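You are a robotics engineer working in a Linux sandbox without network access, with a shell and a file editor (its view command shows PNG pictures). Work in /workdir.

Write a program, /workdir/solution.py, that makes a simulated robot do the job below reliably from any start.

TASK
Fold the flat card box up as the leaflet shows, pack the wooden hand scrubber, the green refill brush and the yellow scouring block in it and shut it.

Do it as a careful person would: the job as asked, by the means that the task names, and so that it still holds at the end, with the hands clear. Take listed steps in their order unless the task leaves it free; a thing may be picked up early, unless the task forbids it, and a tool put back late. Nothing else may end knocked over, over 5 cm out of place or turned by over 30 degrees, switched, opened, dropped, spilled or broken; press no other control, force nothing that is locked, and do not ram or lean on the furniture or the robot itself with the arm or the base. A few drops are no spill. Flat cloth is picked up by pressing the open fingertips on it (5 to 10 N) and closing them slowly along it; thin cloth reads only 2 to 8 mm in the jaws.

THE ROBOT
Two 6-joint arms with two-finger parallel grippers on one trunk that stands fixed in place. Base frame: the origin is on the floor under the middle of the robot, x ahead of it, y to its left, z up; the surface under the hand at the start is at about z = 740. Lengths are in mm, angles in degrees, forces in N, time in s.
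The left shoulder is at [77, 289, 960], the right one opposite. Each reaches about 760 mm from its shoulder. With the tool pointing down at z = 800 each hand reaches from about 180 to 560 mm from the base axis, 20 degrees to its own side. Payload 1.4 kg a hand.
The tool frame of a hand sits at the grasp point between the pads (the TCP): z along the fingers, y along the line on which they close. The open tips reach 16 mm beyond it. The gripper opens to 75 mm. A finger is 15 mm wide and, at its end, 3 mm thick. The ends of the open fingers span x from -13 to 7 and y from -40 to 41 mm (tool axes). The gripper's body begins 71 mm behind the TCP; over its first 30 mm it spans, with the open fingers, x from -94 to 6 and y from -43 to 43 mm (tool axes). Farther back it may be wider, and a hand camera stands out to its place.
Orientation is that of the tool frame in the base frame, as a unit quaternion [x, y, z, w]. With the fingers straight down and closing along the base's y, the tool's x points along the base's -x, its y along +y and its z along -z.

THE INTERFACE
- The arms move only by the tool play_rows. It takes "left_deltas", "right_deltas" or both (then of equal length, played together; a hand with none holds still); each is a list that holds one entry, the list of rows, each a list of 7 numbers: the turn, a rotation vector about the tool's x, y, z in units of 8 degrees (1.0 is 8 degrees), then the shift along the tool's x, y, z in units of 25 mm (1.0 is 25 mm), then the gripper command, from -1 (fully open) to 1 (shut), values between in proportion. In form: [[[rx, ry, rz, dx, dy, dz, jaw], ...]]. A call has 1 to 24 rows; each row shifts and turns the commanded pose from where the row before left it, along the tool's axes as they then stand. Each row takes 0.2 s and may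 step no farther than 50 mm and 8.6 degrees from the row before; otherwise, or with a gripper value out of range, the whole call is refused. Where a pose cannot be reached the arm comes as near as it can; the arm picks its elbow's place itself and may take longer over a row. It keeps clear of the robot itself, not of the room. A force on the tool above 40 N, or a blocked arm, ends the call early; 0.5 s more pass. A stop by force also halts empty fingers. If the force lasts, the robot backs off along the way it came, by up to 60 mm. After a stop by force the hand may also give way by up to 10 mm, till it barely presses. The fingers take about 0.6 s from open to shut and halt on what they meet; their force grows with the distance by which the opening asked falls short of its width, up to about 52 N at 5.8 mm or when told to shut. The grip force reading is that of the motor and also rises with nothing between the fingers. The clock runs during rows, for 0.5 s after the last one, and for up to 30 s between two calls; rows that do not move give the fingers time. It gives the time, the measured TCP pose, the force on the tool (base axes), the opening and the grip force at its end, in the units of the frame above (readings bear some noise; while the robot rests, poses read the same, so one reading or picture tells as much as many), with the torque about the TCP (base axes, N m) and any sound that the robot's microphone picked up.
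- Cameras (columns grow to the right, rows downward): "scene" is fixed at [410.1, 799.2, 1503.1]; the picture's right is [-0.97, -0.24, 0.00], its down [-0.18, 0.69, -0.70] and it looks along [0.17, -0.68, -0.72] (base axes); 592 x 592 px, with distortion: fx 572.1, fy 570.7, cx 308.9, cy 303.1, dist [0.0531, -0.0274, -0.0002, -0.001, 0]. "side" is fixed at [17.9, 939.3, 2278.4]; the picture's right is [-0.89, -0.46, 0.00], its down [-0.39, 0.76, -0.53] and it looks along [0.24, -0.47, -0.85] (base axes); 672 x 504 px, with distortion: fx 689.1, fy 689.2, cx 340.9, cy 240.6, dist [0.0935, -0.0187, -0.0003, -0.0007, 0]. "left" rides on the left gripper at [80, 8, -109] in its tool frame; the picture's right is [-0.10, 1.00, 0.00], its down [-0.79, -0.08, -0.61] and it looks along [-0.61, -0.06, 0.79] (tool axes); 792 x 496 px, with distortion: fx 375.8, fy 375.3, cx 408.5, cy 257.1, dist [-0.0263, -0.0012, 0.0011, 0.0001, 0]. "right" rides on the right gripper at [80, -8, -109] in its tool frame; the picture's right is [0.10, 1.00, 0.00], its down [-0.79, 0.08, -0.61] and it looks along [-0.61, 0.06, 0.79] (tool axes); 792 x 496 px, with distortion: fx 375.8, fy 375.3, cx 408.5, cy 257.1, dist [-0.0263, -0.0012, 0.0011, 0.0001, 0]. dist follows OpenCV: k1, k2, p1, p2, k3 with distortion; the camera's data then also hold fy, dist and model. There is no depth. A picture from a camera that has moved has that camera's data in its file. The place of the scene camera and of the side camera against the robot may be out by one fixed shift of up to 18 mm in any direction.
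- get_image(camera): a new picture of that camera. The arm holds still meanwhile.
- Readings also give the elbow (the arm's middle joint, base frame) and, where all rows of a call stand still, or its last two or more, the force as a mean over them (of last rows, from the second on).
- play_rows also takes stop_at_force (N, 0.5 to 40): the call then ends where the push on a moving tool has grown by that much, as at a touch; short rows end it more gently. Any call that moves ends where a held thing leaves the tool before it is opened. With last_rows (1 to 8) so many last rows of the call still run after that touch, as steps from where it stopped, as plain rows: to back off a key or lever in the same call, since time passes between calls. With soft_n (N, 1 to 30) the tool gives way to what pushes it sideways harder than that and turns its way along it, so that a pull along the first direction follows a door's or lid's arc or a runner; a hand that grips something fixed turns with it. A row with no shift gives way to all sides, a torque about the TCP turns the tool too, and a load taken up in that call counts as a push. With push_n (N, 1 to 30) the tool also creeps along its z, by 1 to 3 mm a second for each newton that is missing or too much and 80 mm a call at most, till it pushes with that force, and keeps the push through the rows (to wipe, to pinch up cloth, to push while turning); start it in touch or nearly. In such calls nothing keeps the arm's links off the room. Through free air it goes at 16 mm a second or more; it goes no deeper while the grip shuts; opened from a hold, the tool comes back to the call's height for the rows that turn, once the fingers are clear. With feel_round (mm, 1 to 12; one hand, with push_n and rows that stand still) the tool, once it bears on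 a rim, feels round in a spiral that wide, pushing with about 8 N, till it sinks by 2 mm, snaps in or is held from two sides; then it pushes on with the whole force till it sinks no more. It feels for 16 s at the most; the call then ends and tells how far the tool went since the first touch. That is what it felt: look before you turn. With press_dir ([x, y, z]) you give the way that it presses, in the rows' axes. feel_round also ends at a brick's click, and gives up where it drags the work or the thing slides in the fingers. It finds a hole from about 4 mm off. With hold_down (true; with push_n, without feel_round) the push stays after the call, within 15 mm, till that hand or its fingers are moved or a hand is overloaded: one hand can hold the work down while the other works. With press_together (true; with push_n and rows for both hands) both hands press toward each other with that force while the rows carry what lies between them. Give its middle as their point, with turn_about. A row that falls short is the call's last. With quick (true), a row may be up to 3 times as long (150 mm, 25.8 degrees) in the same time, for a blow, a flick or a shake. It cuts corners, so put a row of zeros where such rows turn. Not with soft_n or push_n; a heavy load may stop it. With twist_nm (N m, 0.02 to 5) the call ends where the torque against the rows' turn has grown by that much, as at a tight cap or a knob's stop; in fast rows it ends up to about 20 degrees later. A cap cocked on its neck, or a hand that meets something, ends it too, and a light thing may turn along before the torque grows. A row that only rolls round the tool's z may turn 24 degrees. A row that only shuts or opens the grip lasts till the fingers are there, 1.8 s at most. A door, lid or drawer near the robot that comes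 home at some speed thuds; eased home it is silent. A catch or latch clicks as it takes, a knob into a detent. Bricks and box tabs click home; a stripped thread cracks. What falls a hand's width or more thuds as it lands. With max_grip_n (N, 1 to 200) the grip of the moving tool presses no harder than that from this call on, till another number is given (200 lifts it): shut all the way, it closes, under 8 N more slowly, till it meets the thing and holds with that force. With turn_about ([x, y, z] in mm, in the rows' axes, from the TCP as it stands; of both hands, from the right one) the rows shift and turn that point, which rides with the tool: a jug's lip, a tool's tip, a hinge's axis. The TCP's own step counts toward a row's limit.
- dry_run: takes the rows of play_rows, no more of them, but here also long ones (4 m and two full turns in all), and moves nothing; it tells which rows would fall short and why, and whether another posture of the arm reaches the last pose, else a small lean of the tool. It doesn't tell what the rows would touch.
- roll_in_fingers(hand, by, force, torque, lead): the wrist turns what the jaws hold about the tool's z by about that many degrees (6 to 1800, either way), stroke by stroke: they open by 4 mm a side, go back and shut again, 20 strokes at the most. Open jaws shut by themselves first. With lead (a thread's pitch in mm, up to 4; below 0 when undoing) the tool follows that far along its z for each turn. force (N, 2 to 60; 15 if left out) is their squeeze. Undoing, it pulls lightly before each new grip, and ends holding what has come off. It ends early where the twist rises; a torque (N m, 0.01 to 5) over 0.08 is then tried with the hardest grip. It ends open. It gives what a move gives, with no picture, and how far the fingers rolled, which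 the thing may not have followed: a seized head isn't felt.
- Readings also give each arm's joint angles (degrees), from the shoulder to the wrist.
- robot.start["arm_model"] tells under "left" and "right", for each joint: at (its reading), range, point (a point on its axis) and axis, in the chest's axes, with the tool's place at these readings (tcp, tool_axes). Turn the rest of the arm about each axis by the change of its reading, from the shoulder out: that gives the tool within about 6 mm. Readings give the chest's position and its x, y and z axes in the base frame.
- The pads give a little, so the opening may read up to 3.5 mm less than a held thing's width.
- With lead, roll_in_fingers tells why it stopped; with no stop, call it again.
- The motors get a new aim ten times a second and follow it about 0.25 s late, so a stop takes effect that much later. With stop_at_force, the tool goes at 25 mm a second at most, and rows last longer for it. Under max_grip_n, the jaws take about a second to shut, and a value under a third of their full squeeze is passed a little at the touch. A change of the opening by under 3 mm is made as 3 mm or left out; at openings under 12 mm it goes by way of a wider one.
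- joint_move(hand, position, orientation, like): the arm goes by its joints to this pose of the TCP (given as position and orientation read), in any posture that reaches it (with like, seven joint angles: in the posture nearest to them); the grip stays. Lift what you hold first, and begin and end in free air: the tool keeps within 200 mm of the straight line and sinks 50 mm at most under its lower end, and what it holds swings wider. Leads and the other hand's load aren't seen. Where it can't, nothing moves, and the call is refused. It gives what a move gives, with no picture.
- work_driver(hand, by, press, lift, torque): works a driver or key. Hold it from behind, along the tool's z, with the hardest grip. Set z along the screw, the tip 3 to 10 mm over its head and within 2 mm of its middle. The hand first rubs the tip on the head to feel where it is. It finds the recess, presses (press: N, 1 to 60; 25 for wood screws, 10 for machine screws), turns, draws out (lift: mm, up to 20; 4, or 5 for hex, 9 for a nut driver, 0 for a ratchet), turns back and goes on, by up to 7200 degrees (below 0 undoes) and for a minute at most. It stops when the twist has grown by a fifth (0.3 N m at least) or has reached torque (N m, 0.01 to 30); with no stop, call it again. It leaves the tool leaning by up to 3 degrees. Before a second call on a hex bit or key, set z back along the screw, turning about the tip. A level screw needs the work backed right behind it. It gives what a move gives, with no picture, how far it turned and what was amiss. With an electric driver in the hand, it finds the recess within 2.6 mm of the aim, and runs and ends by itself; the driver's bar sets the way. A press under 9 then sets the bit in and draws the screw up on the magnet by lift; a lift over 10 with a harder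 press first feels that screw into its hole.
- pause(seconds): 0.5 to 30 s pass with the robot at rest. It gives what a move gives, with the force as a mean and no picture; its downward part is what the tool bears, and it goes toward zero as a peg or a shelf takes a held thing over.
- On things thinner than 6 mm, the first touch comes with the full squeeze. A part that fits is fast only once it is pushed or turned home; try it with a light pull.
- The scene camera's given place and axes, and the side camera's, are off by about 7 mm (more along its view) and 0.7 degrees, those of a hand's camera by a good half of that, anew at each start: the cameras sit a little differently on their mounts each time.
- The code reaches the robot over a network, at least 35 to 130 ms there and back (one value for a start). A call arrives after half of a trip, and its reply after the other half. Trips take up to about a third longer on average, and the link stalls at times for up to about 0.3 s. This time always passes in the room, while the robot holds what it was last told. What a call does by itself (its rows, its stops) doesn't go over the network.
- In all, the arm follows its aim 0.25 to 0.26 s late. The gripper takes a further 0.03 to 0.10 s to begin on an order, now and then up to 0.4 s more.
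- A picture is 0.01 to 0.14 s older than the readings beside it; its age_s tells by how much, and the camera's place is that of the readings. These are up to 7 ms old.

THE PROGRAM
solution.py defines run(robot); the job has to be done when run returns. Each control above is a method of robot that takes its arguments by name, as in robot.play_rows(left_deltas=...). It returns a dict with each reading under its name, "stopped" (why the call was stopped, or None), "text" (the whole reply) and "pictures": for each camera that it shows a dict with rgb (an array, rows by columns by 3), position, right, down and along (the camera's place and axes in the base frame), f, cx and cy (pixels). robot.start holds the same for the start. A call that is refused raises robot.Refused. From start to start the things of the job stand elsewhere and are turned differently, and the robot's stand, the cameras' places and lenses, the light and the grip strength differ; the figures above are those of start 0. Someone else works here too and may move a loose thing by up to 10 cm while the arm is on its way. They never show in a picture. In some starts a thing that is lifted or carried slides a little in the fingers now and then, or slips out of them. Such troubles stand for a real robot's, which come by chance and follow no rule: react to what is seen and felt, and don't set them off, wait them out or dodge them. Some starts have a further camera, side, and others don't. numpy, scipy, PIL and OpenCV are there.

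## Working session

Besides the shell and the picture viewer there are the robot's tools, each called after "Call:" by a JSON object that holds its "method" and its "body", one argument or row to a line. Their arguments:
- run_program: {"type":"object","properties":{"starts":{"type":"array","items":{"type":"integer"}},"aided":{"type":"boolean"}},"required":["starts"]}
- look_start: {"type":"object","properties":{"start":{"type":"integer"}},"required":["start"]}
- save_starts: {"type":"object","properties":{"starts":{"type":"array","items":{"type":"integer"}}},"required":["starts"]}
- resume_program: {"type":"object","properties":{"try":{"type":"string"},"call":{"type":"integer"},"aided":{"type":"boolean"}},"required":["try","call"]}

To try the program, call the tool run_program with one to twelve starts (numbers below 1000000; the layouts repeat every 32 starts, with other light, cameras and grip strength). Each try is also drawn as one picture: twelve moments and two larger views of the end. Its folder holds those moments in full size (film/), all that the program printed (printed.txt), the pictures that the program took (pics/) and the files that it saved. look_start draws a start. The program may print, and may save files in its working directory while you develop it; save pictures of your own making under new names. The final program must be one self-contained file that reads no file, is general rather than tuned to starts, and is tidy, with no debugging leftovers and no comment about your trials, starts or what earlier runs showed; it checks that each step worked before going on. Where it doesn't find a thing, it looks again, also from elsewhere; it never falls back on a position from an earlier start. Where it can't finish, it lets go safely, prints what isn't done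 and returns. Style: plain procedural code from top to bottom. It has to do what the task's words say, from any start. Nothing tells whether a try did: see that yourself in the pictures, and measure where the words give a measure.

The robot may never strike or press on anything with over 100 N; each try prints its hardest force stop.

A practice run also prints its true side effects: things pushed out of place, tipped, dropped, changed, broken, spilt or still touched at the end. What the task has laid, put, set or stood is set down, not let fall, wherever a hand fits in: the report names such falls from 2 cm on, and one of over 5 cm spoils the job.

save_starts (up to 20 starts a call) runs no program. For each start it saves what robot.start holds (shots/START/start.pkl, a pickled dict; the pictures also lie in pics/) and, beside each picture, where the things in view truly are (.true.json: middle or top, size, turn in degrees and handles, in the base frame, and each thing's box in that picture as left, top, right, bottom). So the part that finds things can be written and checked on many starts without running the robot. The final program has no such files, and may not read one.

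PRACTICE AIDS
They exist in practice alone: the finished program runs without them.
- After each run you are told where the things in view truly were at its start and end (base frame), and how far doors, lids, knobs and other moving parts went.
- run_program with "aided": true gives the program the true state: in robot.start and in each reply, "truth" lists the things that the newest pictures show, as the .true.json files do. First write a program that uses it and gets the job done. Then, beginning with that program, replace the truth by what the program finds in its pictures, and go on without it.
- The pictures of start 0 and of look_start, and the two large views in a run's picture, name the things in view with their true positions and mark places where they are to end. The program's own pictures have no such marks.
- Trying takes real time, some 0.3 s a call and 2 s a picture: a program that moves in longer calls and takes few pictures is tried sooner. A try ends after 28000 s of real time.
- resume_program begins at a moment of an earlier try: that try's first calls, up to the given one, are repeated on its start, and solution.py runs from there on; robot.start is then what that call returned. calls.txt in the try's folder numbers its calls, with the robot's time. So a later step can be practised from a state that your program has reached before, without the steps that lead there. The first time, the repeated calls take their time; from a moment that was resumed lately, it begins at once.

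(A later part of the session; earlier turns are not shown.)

```bash
cd /workdir && ls -la dev && wc -l dev/*.py
```

```text
total 356
drwxr-xr-x 2 agent agent  4096 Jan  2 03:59 .
drwxr-xr-x 8 agent agent  4096 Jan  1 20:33 ..
-rw-r--r-- 1 agent agent  5157 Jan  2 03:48 a_geom.py
-rw-r--r-- 1 agent agent  2326 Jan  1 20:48 an4.py
-rw-r--r-- 1 agent agent   576 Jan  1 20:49 an5.py
-rw-r--r-- 1 agent agent  1146 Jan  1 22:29 an6.py
-rw-r--r-- 1 agent agent   676 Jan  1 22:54 an7.py
-rw-r--r-- 1 agent agent   747 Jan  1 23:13 an8.py
-rw-r--r-- 1 agent agent  4821 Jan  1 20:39 arm.py
-rwxr-xr-x 1 agent agent   101 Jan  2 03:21 b.sh
-rw-r--r-- 1 agent agent  6502 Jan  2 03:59 b_move.py
-rw-r--r-- 1 agent agent  3595 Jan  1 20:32 blank0.py
-rw-r--r-- 1 agent agent  1516 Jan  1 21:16 body0.py
-rw-r--r-- 1 agent agent 10474 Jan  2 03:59 c_model.py
-rw-r--r-- 1 agent agent  8152 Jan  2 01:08 c_model_old.py
-rw-r--r-- 1 agent agent  6394 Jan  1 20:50 cal.py
-rwxr-xr-x 1 agent agent   227 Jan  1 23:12 ck.sh
-rw-r--r-- 1 agent agent 16999 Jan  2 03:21 d_fold.py
-rw-r--r-- 1 agent agent  8034 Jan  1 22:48 d_fold_old.py
-rw-r--r-- 1 agent agent 15863 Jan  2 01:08 d_fold_old2.py
-rw-r--r-- 1 agent agent   758 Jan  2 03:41 draw.py
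-rw-r--r-- 1 agent agent  1132 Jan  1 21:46 e10.py
-rw-r--r-- 1 agent agent  1105 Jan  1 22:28 e11.py
-rw-r--r-- 1 agent agent  2638 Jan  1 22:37 e12.py
-rw-r--r-- 1 agent agent   756 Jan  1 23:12 e13.py
-rw-r--r-- 1 agent agent   349 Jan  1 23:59 e14.py
-rw-r--r-- 1 agent agent   166 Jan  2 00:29 e15.py
-rw-r--r-- 1 agent agent   916 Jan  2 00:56 e16.py
-rw-r--r-- 1 agent agent   461 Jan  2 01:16 e17.py
-rw-r--r-- 1 agent agent   287 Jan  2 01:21 e18.py
-rw-r--r-- 1 agent agent  1399 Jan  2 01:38 e19.py
-rw-r--r-- 1 agent agent   806 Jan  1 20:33 e2.py
-rw-r--r-- 1 agent agent   519 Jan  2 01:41 e20.py
-rw-r--r-- 1 agent agent   185 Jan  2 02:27 e21.py
-rw-r--r-- 1 agent agent   369 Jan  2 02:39 e22.py
-rw-r--r-- 1 agent agent   454 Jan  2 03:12 e23.py
-rw-r--r-- 1 agent agent   391 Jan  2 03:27 e24.py
-rw-r--r-- 1 agent agent  1314 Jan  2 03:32 e25.py
-rw-r--r-- 1 agent agent   629 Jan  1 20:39 e3.py
-rw-r--r-- 1 agent agent  1406 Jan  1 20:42 e4.py
-rw-r--r-- 1 agent agent   926 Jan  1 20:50 e5.py
-rw-r--r-- 1 agent agent   959 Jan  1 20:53 e6.py
-rw-r--r-- 1 agent agent  1056 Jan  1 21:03 e7.py
-rw-r--r-- 1 agent agent   983 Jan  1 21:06 e8.py
-rw-r--r-- 1 agent agent  2375 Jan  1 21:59 e9.py
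-rw-r--r-- 1 agent agent  2250 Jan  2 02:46 e_pack.py
-rw-r--r-- 1 agent agent   347 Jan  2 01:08 ex.py
-rw-r--r-- 1 agent agent  3593 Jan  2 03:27 f_shut.py
-rw-r--r-- 1 agent agent  3559 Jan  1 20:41 fing0.py
-rw-r--r-- 1 agent agent 11127 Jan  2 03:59 g_see.py
-rw-r--r-- 1 agent agent  8518 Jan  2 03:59 h_start.py
-rw-r--r-- 1 agent agent  3616 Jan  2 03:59 harness.py
-rw-r--r-- 1 agent agent  3996 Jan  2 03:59 i_items.py
-rw-r--r-- 1 agent agent  2292 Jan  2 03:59 j_look.py
-rw-r--r-- 1 agent agent  1660 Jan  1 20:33 kin0.py
-rw-r--r-- 1 agent agent  1789 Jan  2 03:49 maps.py
-rwxr-xr-x 1 agent agent    93 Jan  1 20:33 mk.sh
-rw-r--r-- 1 agent agent  1870 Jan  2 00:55 mock.py
-rw-r--r-- 1 agent agent     0 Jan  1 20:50 mockfix.py
-rw-r--r-- 1 agent agent   551 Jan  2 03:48 off.py
-rw-r--r-- 1 agent agent   667 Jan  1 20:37 plot.py
-rwxr-xr-x 1 agent agent   179 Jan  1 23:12 pr.sh
-rw-r--r-- 1 agent agent   922 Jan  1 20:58 sheet.py
-rw-r--r-- 1 agent agent   919 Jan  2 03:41 t1.py
-rw-r--r-- 1 agent agent   624 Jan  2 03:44 t2.py
-rw-r--r-- 1 agent agent   748 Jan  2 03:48 t3.py
-rw-r--r-- 1 agent agent   558 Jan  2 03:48 t4.py
-rw-r--r-- 1 agent agent   536 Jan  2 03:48 t5.py
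-rw-r--r-- 1 agent agent   696 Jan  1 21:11 top.py
-rw-r--r-- 1 agent agent  2469 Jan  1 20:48 vis.py
-rw-r--r-- 1 agent agent  1427 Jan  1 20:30 vlib.py
   175 dev/a_geom.py
    32 dev/an4.py
     8 dev/an5.py
    17 dev/an6.py
     8 dev/an7.py
     7 dev/an8.py
   108 dev/arm.py
   151 dev/b_move.py
    58 dev/blank0.py
    23 dev/body0.py
   244 dev/c_model.py
   188 dev/c_model_old.py
   114 dev/cal.py
   370 dev/d_fold.py
   191 dev/d_fold_old.py
   343 dev/d_fold_old2.py
    11 dev/draw.py
    17 dev/e10.py
    23 dev/e11.py
    44 dev/e12.py
    14 dev/e13.py
     7 dev/e14.py
     6 dev/e15.py
    18 dev/e16.py
    12 dev/e17.py
     9 dev/e18.py
    23 dev/e19.py
    18 dev/e2.py
    11 dev/e20.py
     7 dev/e21.py
     8 dev/e22.py
     8 dev/e23.py
     9 dev/e24.py
    24 dev/e25.py
    13 dev/e3.py
    25 dev/e4.py
    16 dev/e5.py
    16 dev/e6.py
    19 dev/e7.py
    19 dev/e8.py
    44 dev/e9.py
    51 dev/e_pack.py
     7 dev/ex.py
    67 dev/f_shut.py
    58 dev/fing0.py
   205 dev/g_see.py
   158 dev/h_start.py
    56 dev/harness.py
    77 dev/i_items.py
    56 dev/j_look.py
    36 dev/kin0.py
    36 dev/maps.py
    30 dev/mock.py
     0 dev/mockfix.py
     6 dev/off.py
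    12 dev/plot.py
    14 dev/sheet.py
    18 dev/t1.py
    13 dev/t2.py
    12 dev/t3.py
    12 dev/t4.py
     9 dev/t5.py
    13 dev/top.py
    40 dev/vis.py
    28 dev/vlib.py
  3472 total
```

```bash
cd /workdir/dev && cat a_geom.py b_move.py
```

```text
import cv2
import numpy as np
from scipy.ndimage import binary_closing, binary_fill_holes, binary_opening, distance_transform_edt, map_coordinates
from scipy.optimize import least_squares
from scipy.spatial.transform import Rotation

HANDS = ('left', 'right')
SIDE = {'left': 1, 'right': -1}
OTHER = {'left': 'right', 'right': 'left'}
TABLE = 740.
S = {}  # what is known so far: the robot, each hand, the box


class Setback(Exception):
    """A step did not work."""


# ---------------------------------------------------------------- poses (4 x 4, any batch shape)

def vec(*parts):
    return np.stack(np.broadcast_arrays(*[np.asarray(p, float) for p in parts]), -1)


def shift(t):
    t = np.asarray(t, float)
    T = np.zeros(t.shape[:-1] + (4, 4)) + np.eye(4)
    T[..., :3, 3] = t
    return T


def turn(v):
    """Rotation by a rotation vector in degrees."""
    v = np.radians(v)
    T = shift(0 * v)
    T[..., :3, :3] = Rotation.from_rotvec(v.reshape(-1, 3)).as_matrix().reshape(v.shape + (3,))
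    return T


def turn_of(T):
    return np.degrees(Rotation.from_matrix(T[:3, :3]).as_rotvec())


def axis_turn(i, j, angle):
    a = np.radians(angle)
    T = np.zeros(np.shape(a) + (4, 4)) + np.eye(4)
    T[..., i, i] = T[..., j, j] = np.cos(a)
    T[..., j, i] = np.sin(a)
    T[..., i, j] = -np.sin(a)
    return T


def rx(angle):
    return axis_turn(1, 2, angle)


def ry(angle):
    return axis_turn(2, 0, angle)


def rz(angle):
    return axis_turn(0, 1, angle)


def inv(T):
    return np.linalg.inv(T)


def apply(T, X):
    """Carries the points X (n x 3, or one) by T."""
    X = np.asarray(X, float)
    t = T[..., :3, 3] if X.ndim == 1 else T[..., None, :3, 3]
    return X @ np.swapaxes(T[..., :3, :3], -1, -2) + t


def between(A, B, t):
    t = np.asarray(t, float)[..., None]
    return shift(t * (B - A)[:3, 3]) @ A @ turn(t * turn_of(inv(A) @ B))


def nudge(x, about):
    return shift(x[:3] + about) @ turn(x[3:6]) @ shift(-about)


def norm(v):
    return np.linalg.norm(v, axis=-1)


def cosd(a):
    return np.cos(np.radians(a))


def sind(a):
    return np.sin(np.radians(a))


def atand(y, x):
    return np.degrees(np.arctan2(y, x))


def wrap(a):
    return (a + 180) % 360 - 180


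DOWN = ry(180)


# ---------------------------------------------------------------- the arm

LIMITS = np.array([[-148, 173], [-88, 118], [25, 175], [-88, 88], [2, 178], [-118, 118]], float)
UPPER, FORE, WRIST, TOOL = 264., np.array([245., 0, 60]), 74., np.array([44., 0, 166.25])
FRICTION = np.array([.42, 1.3, .9, .85, .85, .65])  # degrees of lag at which a joint starts to move
STIFFNESS = np.radians([80, 80, 80, 10, 10, 10]) * 1000  # N mm a degree
FLEX = .1  # share of a load's deflection that the links add to the motors'
TIP = np.array([1.3, 0, 15.5])  # between the fingertips, tool frame


def shoulder(h):
    return np.array([60., 300 * SIDE[h], 960])


def links(h, q):
    """Frames of the six joints and of the TCP."""
    s, q = SIDE[h], np.moveaxis(np.asarray(q, float), -1, 0)
    F = [shift(shoulder(h)) @ rz(-s * q[0])]
    F.append(F[-1] @ shift([20, 0, 0]) @ ry(q[1]))
    F.append(F[-1] @ shift([0, 0, UPPER]) @ ry(q[2] - 90))
    F.append(F[-1] @ shift(FORE) @ ry(q[3] - 90))
    F.append(F[-1] @ shift([0, 0, -WRIST]) @ rx(s * (q[4] - 90)))
    F.append(F[-1] @ rz(s * q[5]))
    return F + [F[-1] @ DOWN @ shift(TOOL)]


def fk(h, q):
    return links(h, q)[6]


def jacobian(h, q, point):
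    """Shift (mm) and turn of a point of the tool for each radian of each joint."""
    F, s = links(h, q), SIDE[h]
    axes = [f[..., :3, i] * k for f, i, k in zip(F, (2, 1, 1, 1, 0, 2), (-s, 1, 1, 1, s, s))]
    shifts = [np.cross(axis, apply(F[6], point) - f[..., :3, 3]) for f, axis in zip(F, axes)]
    return np.concatenate([np.stack(shifts, -1), np.stack(axes, -1)], -2)


def ik(h, T):
    s, w = SIDE[h], apply(T, -TOOL) - shoulder(h)
    heading = atand(w[..., 1], w[..., 0])
    L = rz(-heading) @ T
    roll = np.degrees(np.arcsin(np.clip(L[..., 1, 2], -1, 1)))
    pitch = atand(-L[..., 0, 2], -L[..., 2, 2])
    out = norm(w[..., :2]) - 20 + WRIST * sind(pitch)
    up = w[..., 2] + WRIST * cosd(pitch)
    d, fore = np.hypot(out, up), norm(FORE)
    q2 = atand(out, up) - np.degrees(np.arccos(np.clip((UPPER**2 + d * d - fore**2) / (2 * UPPER * d), -1, 1)))
    elbow = np.degrees(np.arccos(np.clip((UPPER**2 + fore**2 - d * d) / (2 * UPPER * fore), -1, 1)))
    q3 = 180 + atand(FORE[2], FORE[0]) - elbow - np.maximum(d - UPPER - fore, 0)
    M = rx(-roll) @ ry(-pitch) @ L @ DOWN
    return vec(-s * heading, q2, q3, pitch + 180 - q2 - q3, 90 + s * roll, s * atand(M[..., 1, 0], M[..., 0, 0]))


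def margin(q):
    return np.minimum(q - LIMITS[:, 0], LIMITS[:, 1] - q).min(-1)


def true_pose(h, q=None, cal=None):
    """Where the TCP really is. cal holds the joints' offsets and the shifts of shoulder and tool."""
    cal = S[h]['cal'] if cal is None else cal
    q = S[h]['q'] - FLEX * S[h]['load'] if q is None else q
    return shift(cal[6:9]) @ fk(h, q + cal[:6]) @ shift(cal[9:])


def joints(h, T):
    cal = S[h]['cal']
    return ik(h, shift(-cal[6:9]) @ T @ shift(-cal[9:])) - cal[:6]


# ---------------------------------------------------------------- moving

def read_pose(h):
    T = shift(S['reply'][h + '_position'])
    T[:3, :3] = Rotation.from_quat(S['reply'][h + '_orientation']).as_matrix()
    return T


def listen(reply):
    S['clicks'] += str(reply.get('heard')).count('click')


def read(reply):
    """Takes in a reply; the pose reading refines the rounded joint angles."""
    S['reply'] = reply
    listen(reply)
    for h in HANDS:
        q = np.delete(reply[h + '_joint angles'], 2)
        T, T0 = read_pose(h), fk(h, q)
        miss = np.r_[(T - T0)[:3, 3], np.radians(turn_of(T @ inv(T0)))]
        weight = np.repeat([10, 1000], 3)
        A = np.vstack([np.radians(jacobian(h, q, np.zeros(3))) * weight[:, None], np.eye(6) * 30])
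        S[h]['q'] = q + np.linalg.lstsq(A, np.r_[miss * weight, np.zeros(6)], rcond=None)[0]


def relax(h):
    """Commands the pose in which the arm stands: after a stop its last command is unknown."""
    hand, reply = S[h], S['reply']
    hand['command'], hand['load'] = hand['q'].copy(), np.zeros(6)
    try:
        read(S['robot'].joint_move(hand=h, position=list(reply[h + '_position']),
                                   orientation=list(reply[h + '_orientation']), like=list(reply[h + '_joint angles'])))
    except S['robot'].Refused:
        debug('REFUSED')
        read(S['robot'].pause(seconds=.5))


def send(h, commands, gaps=None, **options):
    """Plays joint commands, one a row (more where the step is long), with the openings in mm."""
    hand, rows = S[h], []
    for i, q in enumerate(commands):
        q = np.clip(q, LIMITS[:, 0] - [0, 0, 9, 0, 0, 0], LIMITS[:, 1])
        step = inv(fk(h, hand['command'])) @ fk(h, q)
        n = int(max(norm(step[:3, 3]) / 42, norm(turn_of(step)) / 7.5)) + 1
        T = fk(h, np.linspace(hand['command'], q, n + 1))
        hand['command'] = q
        if gaps is not None:
            hand['gap'] = float(gaps[min(i, len(gaps) - 1)])
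        for step in inv(T[:-1]) @ T[1:]:
            rows.append(np.r_[turn_of(step) / 8, step[:3, 3] / 25, 1 - hand['gap'] / 37.5].tolist())
    for i in range(0, len(rows), 24):
        read(S['robot'].play_rows(**{h + '_deltas': [rows[i:i + 24]]}, **options))
        debug_reply()
        if 'held thing' in (S['reply']['stopped'] or ''):
            for arm in (OTHER[h], h):
                wanted, load = S[arm]['command'], S[arm]['load']
                relax(arm)
                send(arm, [wanted] * 2)
                S[arm]['load'] = load
            return
        if S['reply']['stopped'] or 'out of reach' in S['reply']['text']:
            for arm in HANDS:
                relax(arm)
            raise Setback(f'the {h} arm was held up')


def load_for(h, q, force, point=TIP):
    """The joints' deflection with which a point of the tool pushes with this force."""
    return (np.asarray(force, float)[..., None] * jacobian(h, q, point)[..., :3, :]).sum(-2) / STIFFNESS


def follow(h, path, gaps=None, load=0., tail=2):
    """Runs through joint positions, with the lag of friction and of a load added in advance."""
    hand, commands = S[h], []
    last = hand['q'] - FLEX * hand['load']
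    drag = np.clip((hand['command'] - hand['q'] - hand['load']) / FRICTION, -1, 1)
    loads = np.broadcast_to(load, np.shape(path))
    for q, load in zip(path, loads):
        drag = np.clip(drag + (q - last) / .15 + (load - hand['load']) / FRICTION, -1, 1)
        commands.append(q + FRICTION * drag + (1 + FLEX) * load)
        last, hand['load'] = q, load
    send(h, commands + commands[-1:] * tail, gaps)


def settle(h, q):
    """Takes out what is left of the lag, in free air."""
    hand = S[h]
    for _ in range(4):
        if norm(apply(fk(h, q), TIP) - apply(fk(h, hand['q']), TIP)) < 1.2:
            break
        miss, lag = q - hand['q'], hand['command'] - hand['q']
        command = np.where(lag * np.sign(miss) > .75 * FRICTION, hand['command'] + .9 * miss,
                           q + .85 * FRICTION * np.sign(miss))
        send(h, [np.where(np.abs(miss) < .08, hand['command'], command)] * 2)


def line(h, T, step=15):
    A = true_pose(h)
    n = int(max(norm((T - A)[:3, 3]) / step, norm(turn_of(inv(A) @ T)) / 6)) + 1
    return joints(h, between(A, T, np.arange(1, n + 1) / n))


def go(h, T, step=15, gap=None, force=(0, 0, 0), point=TIP, exact=False):
    """Moves along a straight line; a force builds up on the way, an earlier one fades."""
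    path = line(h, T, step)
    load = np.linspace(S[h]['load'], load_for(h, path[-1], force, point), len(path) + 1)[1:]
    follow(h, path, None if gap is None else [gap], load)
    if exact:
        settle(h, path[-1])


def split_load(h, q, load, point):
    """A load as a force at this point of the tool, and what that leaves over."""
    force = np.linalg.lstsq(load_for(h, q, np.eye(3), point).T, load, rcond=None)[0]
    return force, np.clip(load - load_for(h, q, force, point), -2, 2)


def lag(h, q, point):
    """How far a point of the tool is from where these joint angles would put it."""
    miss = apply(fk(h, q), point) - apply(fk(h, S[h]['q'] - FLEX * S[h]['load']), point)
    if norm(miss) > 30:
        raise Setback(f'the {h} hand is far off its path')
    return miss


def push(h, poses, ways, force, gaps=None, most=12., point=TIP):
    """Moves through poses while pushing along these ways. Gives the force that the lag at the end calls for."""
    path = joints(h, poses)
    loads = load_for(h, path, ways, point)
    follow(h, path, gaps, force * loads, tail=1)
    give = ways[-1] @ jacobian(h, path[-1], point)[:3] @ np.radians(loads[-1])
    force = np.clip(force + .8 * lag(h, path[-1], point) @ ways[-1] / give, 0, most)
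    follow(h, path[-1:], None, force * loads[-1], tail=1)
    return force


def servo(h, poses, gaps=None, most=12., gain=.8, point=TIP):
    """Moves through poses against a load, which is learnt from the lag and kept under most (N)."""
    path = joints(h, poses)
    force, rest = split_load(h, S[h]['q'], S[h]['load'], point)
    follow(h, path, gaps, load_for(h, path, force, point) + rest, tail=1)
    lag(h, path[-1], point)
    force, rest = split_load(h, path[-1], (1 + gain * FLEX) * S[h]['load'] + gain * (path[-1] - S[h]['q']), point)
    follow(h, path[-1:], None, load_for(h, path[-1], force * min(1, most / (norm(force) + 1e-6)), point) + rest, tail=1)
    return norm(force)


def set_gap(h, gap, grip=200):
    send(h, [S[h]['command']] * 5, [gap], max_grip_n=grip)
```

```bash
cd /workdir/dev && cat c_model.py
```

```text
# ---------------------------------------------------------------- the box
# The blank's frame has its origin under the middle of the base, y toward the lid and z up. A panel has a parent,
# the direction in which it leaves its crease, the crease's distance and an outline. A state of the box gives its
# place (x, y, yaw), how far it is tipped onto its back and each panel's angle; the values may be arrays.

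CARD = 3.
PLACE = ('x', 'y', 'yaw')
UP = np.array([0, 0, 1.])


def mirrored(half):
    return half + [(-x, y) for x, y in half[::-1]]


PANELS = {
    'base': (None, (0, 0), 0, mirrored([(96.5, -76.6), (96.5, 76.4)])),
    'front wall': ('base', (0, -1), 76.6, mirrored([(97, -129.8), (97, -76.6)])),
    'wall top': ('front wall', (0, -1), 129.8, mirrored([(94.5, -136.6), (94.5, -129.8)])),
    'inner wall': ('wall top', (0, -1), 136.6, mirrored([(93, -187.3), (94.3, -136.6)])),
    'back wall': ('base', (0, 1), 76.4, mirrored([(97, 76.4), (97, 129.3)])),
    'lid': ('back wall', (0, 1), 129.3, mirrored([(92, 129.3), (92, 272.2)])),
    'lid flap': ('lid', (0, 1), 272.2, mirrored([(88, 272.2), (77, 317)])),
}
for hand_name in HANDS:
    sx = -SIDE[hand_name]
    for part, parent, way, crease, outline in (
            ('side', 'base', (sx, 0), 96.5, [(96.5, -74), (150, -74), (150, 74), (96.5, 74)]),
            ('front ear', hand_name + ' side', (0, -1), 73.2,
             [(100, -132), (139.5, -132), (148, -112.5), (148, -73.2), (100, -73.2)]),
            ('back ear', hand_name + ' side', (0, 1), 73.2,
             [(100, 73.2), (148, 73.2), (148, 112.5), (139.5, 132), (100, 132)]),
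            ('lid wing', 'lid', (sx, 0), 92,
             [(92, 132), (103, 137), (115, 147), (126, 160), (133, 172), (137, 185), (137, 248), (92, 265)])):
        PANELS[hand_name + ' ' + part] = (parent, way, crease, [(sx * x, y) for x, y in outline[::sx]])

# On the flat blank: x out along the panel, y along its crease, z up.
CREASES = {name: rz(atand(dy, dx)) @ shift([distance, 0, CARD / 2]) for name, (_, (dx, dy), distance, _) in PANELS.items()}


def state(changes):
    return {**S['box'], **changes}


def stages(changes, at):
    """The states at these places along a chain of changes; place 0 is the present state."""
    chain = [S['box']]
    for change in changes:
        chain.append({**chain[-1], **change})
    return {key: np.interp(at, np.arange(len(chain)), [box[key] for box in chain]) for key in S['box']}


def blank_pose(box=None):
    box = box or S['box']
    return shift(vec(box['x'], box['y'], TABLE)) @ rz(box['yaw'])


def folded(name, angle):
    return CREASES[name] @ ry(-np.asarray(angle, float)) @ inv(CREASES[name])


def panel_poses(box=None):
    """For each panel, what carries it from the flat blank to its place in the robot's frame."""
    box = box or S['box']
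    poses = {'base': blank_pose(box) @ folded('back wall', -box['tip'])}
    for name, (parent, *_) in PANELS.items():
        if parent:
            poses[name] = poses[parent] @ folded(name, box[name])
    return poses


def plane(name, box=None):
    """The crease frame of a panel, turned with the panel."""
    return panel_poses(box)[name] @ CREASES[name]


def hinge(name):
    """The crease frame of a panel as it would be with the panel unfolded."""
    return plane(name, state({name: 0}))


def face(name, box, radius, along=0., off=0.):
    """The point at a distance off from the outer face of a panel."""
    return (plane(name, box) @ shift(vec(radius, along, -CARD / 2 - np.asarray(off, float))))[..., :3, 3]


def lying():
    return [name for name, T in panel_poses().items() if T[2, 2] > .99 and T[2, 3] < TABLE + 15]


# ---------------------------------------------------------------- clearance (the arm as a set of balls)

FINGER_SECTIONS = [(15.5, -4.2, 6.8, 2.4), (-13, -26, 8.6, 7), (-29, -38.5, 9, 12), (-47, -62, 10, 19),
                   (-64, -94, 10, 27)]  # z, least x, most x, thickness
GRID = vec(*np.mgrid[100:1001:5, -600:751:5], TABLE)  # places on the table
TIP_BALLS = 18  # the first balls are those of the fingers' ends


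def finger_section(z):
    sections = np.array(FINGER_SECTIONS[::-1])
    return [np.interp(z, sections[:, 0], sections[:, i]) for i in (1, 2, 3)]


def tool_balls(h):
    """Rows of middle, radius and the way in which the ball moves as the jaws open."""
    balls = []
    for z, n in ((12, 3), (0, 3), (-13, 3), (-28, 3), (-45, 4), (-63, 5)):
        x0, x1, thick = finger_section(z)
        r = thick / 2 + .5
        balls += [(x, s * thick / 2, z, r, s) for x in np.linspace(x0 + r, x1 - r, n) for s in (1, -1)]
    balls += [(x, y, -87, 18, 0) for x in (-78, -44, -10) for y in (-27, 0, 27)]
    balls += [(-44, 0, z, 31, 0) for z in (-115, -145, -175)]
    balls += [(x, 0, -120, 8, 0) for x in (0, 20, 40, 60)] + [(87, 8 * SIDE[h], -117, 18, 0)]
    return np.array(balls)


TOOL_BALLS = {h: tool_balls(h) for h in HANDS}
LINK_BALLS = [(4, np.array([(64, 0, 0, 37)])), (3, np.array([(0, 0, 0, 44)])),
              (2, np.array([(0, 0, 0, 50)] + [(x, 0, 60, 38) for x in (40, 90, 140, 190)])),
              (1, np.array([(0, 0, z, 42) for z in (70, 135, 200)]))]


def arm_balls(h, q, gap):
    """Middles and radii."""
    F, tool = links(h, q + S[h]['cal'][:6]), TOOL_BALLS[h]
    middles = [apply(F[6], tool[:, :3] + vec(0, np.multiply.outer(gap, tool[:, 4]) / 2, 0))]
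    middles += [apply(F[i], balls[:, :3]) for i, balls in LINK_BALLS]
    return np.concatenate(middles, -2) + S[h]['cal'][6:9], np.concatenate([tool[:, 3]] + [b[:, 3] for _, b in LINK_BALLS])


def box_distance(points, box=None, skip=()):
    least = np.full(points.shape[:-1], 1e6)
    for name, T in panel_poses(box).items():
        if name not in skip:
            outline = np.array(PANELS[name][3])
            X = apply(inv(T), points)
            X -= np.clip(X, np.r_[outline.min(0), 0], np.r_[outline.max(0), CARD])
            least = np.minimum(least, np.einsum('...i,...i', X, X))
    return np.sqrt(least)


def plate_distance(points):
    """To the plate that carries the arms."""
    return np.hypot(np.maximum(points[..., 0] - 196, 0), np.maximum(np.abs(points[..., 2] - 853) - 45, 0))


def cell_of(points):
    return (points[..., :2] - GRID[0, 0, :2]) / 5


def room_distance(points):
    """To the plate and to what stands on the table."""
    i, j = np.moveaxis(np.clip(cell_of(points) + .5, 0, np.array(GRID.shape[:2]) - 1).astype(int), -1, 0)
    least = plate_distance(points)
    for height, beside in S['clutter']:
        least = np.minimum(least, np.hypot(beside[i, j], np.maximum(points[..., 2] - TABLE - height, 0)))
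    return least


def arm_distance(points, balls):
    middles, radii = balls
    squared = (points**2).sum(-1)[..., None] - 2 * points @ middles.T + (middles**2).sum(-1)
    return (np.sqrt(np.maximum(squared, 0)) - radii).min(-1)


def other_arm(h):
    return arm_balls(OTHER[h], S[OTHER[h]]['q'], S[OTHER[h]]['gap'])


def clearance(h, q, gap, box=None, other=None, skip=(), tips=True):
    """Least distance of the arm from box, room and other arm; with tips False the fingers' ends may touch."""
    middles, radii = arm_balls(h, q, gap)
    near = np.minimum(box_distance(middles, box, skip), middles[..., 2] - TABLE)
    near[..., :0 if tips else TIP_BALLS] = 1e3
    apart = arm_distance(middles, other) - 12 if other else 1e3
    return (np.minimum(np.minimum(near, room_distance(middles)), apart) - radii).min(-1)


RIM = {name: np.array([(*X, 0) for a, b in zip(outline, np.roll(outline, 1, 0))
                       for X in np.linspace(a, b, int(norm(b - a) / 40) + 1, endpoint=False)])
       for name, (*_, outline) in PANELS.items()}


def box_room(box):
    """How far the box is from anything in the room."""
    return np.min([room_distance(apply(T, RIM[name])).min(-1) for name, T in panel_poses(box).items()], 0)


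def search(score, low, high):
    """The best set of parameters within bounds, and its score; score takes many sets at once."""
    rng = np.random.default_rng(0)
    low, high = np.array(low, float), np.array(high, float)
    X = rng.uniform(low, high, (400, len(low)))
    for spread in (.2, .12, .08, .05, .03, .02):
        best = X[np.argsort(-score(X))[:8]]
        X = np.vstack([best, np.clip(np.repeat(best, 12, 0) + rng.normal(0, spread, (96, len(low))) * (high - low),
                                     low, high)])
    scores = score(X)
    return X[scores.argmax()], scores.max()


def merit(q, clear, wanted=12):
    """0 where the joints and the clearance leave enough to spare, about -1 where they leave nothing."""
    return np.minimum(margin(q) / 10 - 1, 0) + np.minimum(clear / wanted - 1, 0)


PARKED = np.array([-30, 0, 95, 70, 90, 0.])


def travel(h, goal, gap=None):
    """Takes the arm through free air to these joint angles, by a detour where need be."""
    middles, radii = arm_balls(h, goal, 75)
    if 'holds' not in S[OTHER[h]] and (arm_distance(middles, other_arm(h)) - radii).min() < 45:
        park(OTHER[h])
    start, other = S[h]['q'], other_arm(h)
    gaps = {S[h]['gap'], S[h]['gap'] if gap is None else gap}
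    rng = np.random.default_rng(0)

    def clear(q):
        return np.min([clearance(h, q, g, other=other) for g in gaps], 0)

    t = np.linspace(0, 1, 25)[:, None]
    wanted = np.minimum(np.minimum(clear(start) - 2 + 150 * t[:, 0], clear(goal) - 2 + 150 * t[::-1, 0]), 25)
    routes = [np.broadcast_to(start, (25, 6)) + t * (goal - start)]
    for size in (4, 8, 16, 30, 45):
        if (clear(routes[0]) >= wanted).all():
            break
        bends = rng.normal(0, size, (2, 60, 1, 6))
        tries = routes[0] + 6 * t * (1 - t) * (bends[0] * t + bends[1] * (1 - t))
        tries = np.concatenate([routes[0][None], np.clip(tries, LIMITS[:, 0] + 2, LIMITS[:, 1] - 2)])
        length = norm(np.diff(tries, axis=1)).sum(1)
        routes = tries[np.argsort(length / 100 - np.minimum(clear(tries) - wanted, 0).min(1))]
    if (clear(routes[0]) - wanted).min() < -8:
        debug('TRAVEL tight', h, (clear(routes[0]) - wanted).min())
    route = routes[0]
    along = np.r_[0, np.cumsum(np.abs(np.diff(route, axis=0)).max(1) + 1e-6)]
    n = int(along[-1] / 5) + 3
    at = along[-1] * (.6 * np.arange(1, n + 1) / n + .4 * sind(90 * np.arange(1, n + 1) / n)**2)
    follow(h, vec(*[np.interp(at, along, joint) for joint in route.T]), None if gap is None else [gap])


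def park(h):
    if np.abs(S[h]['q'] - PARKED).max() > 4:
        travel(h, PARKED)
```

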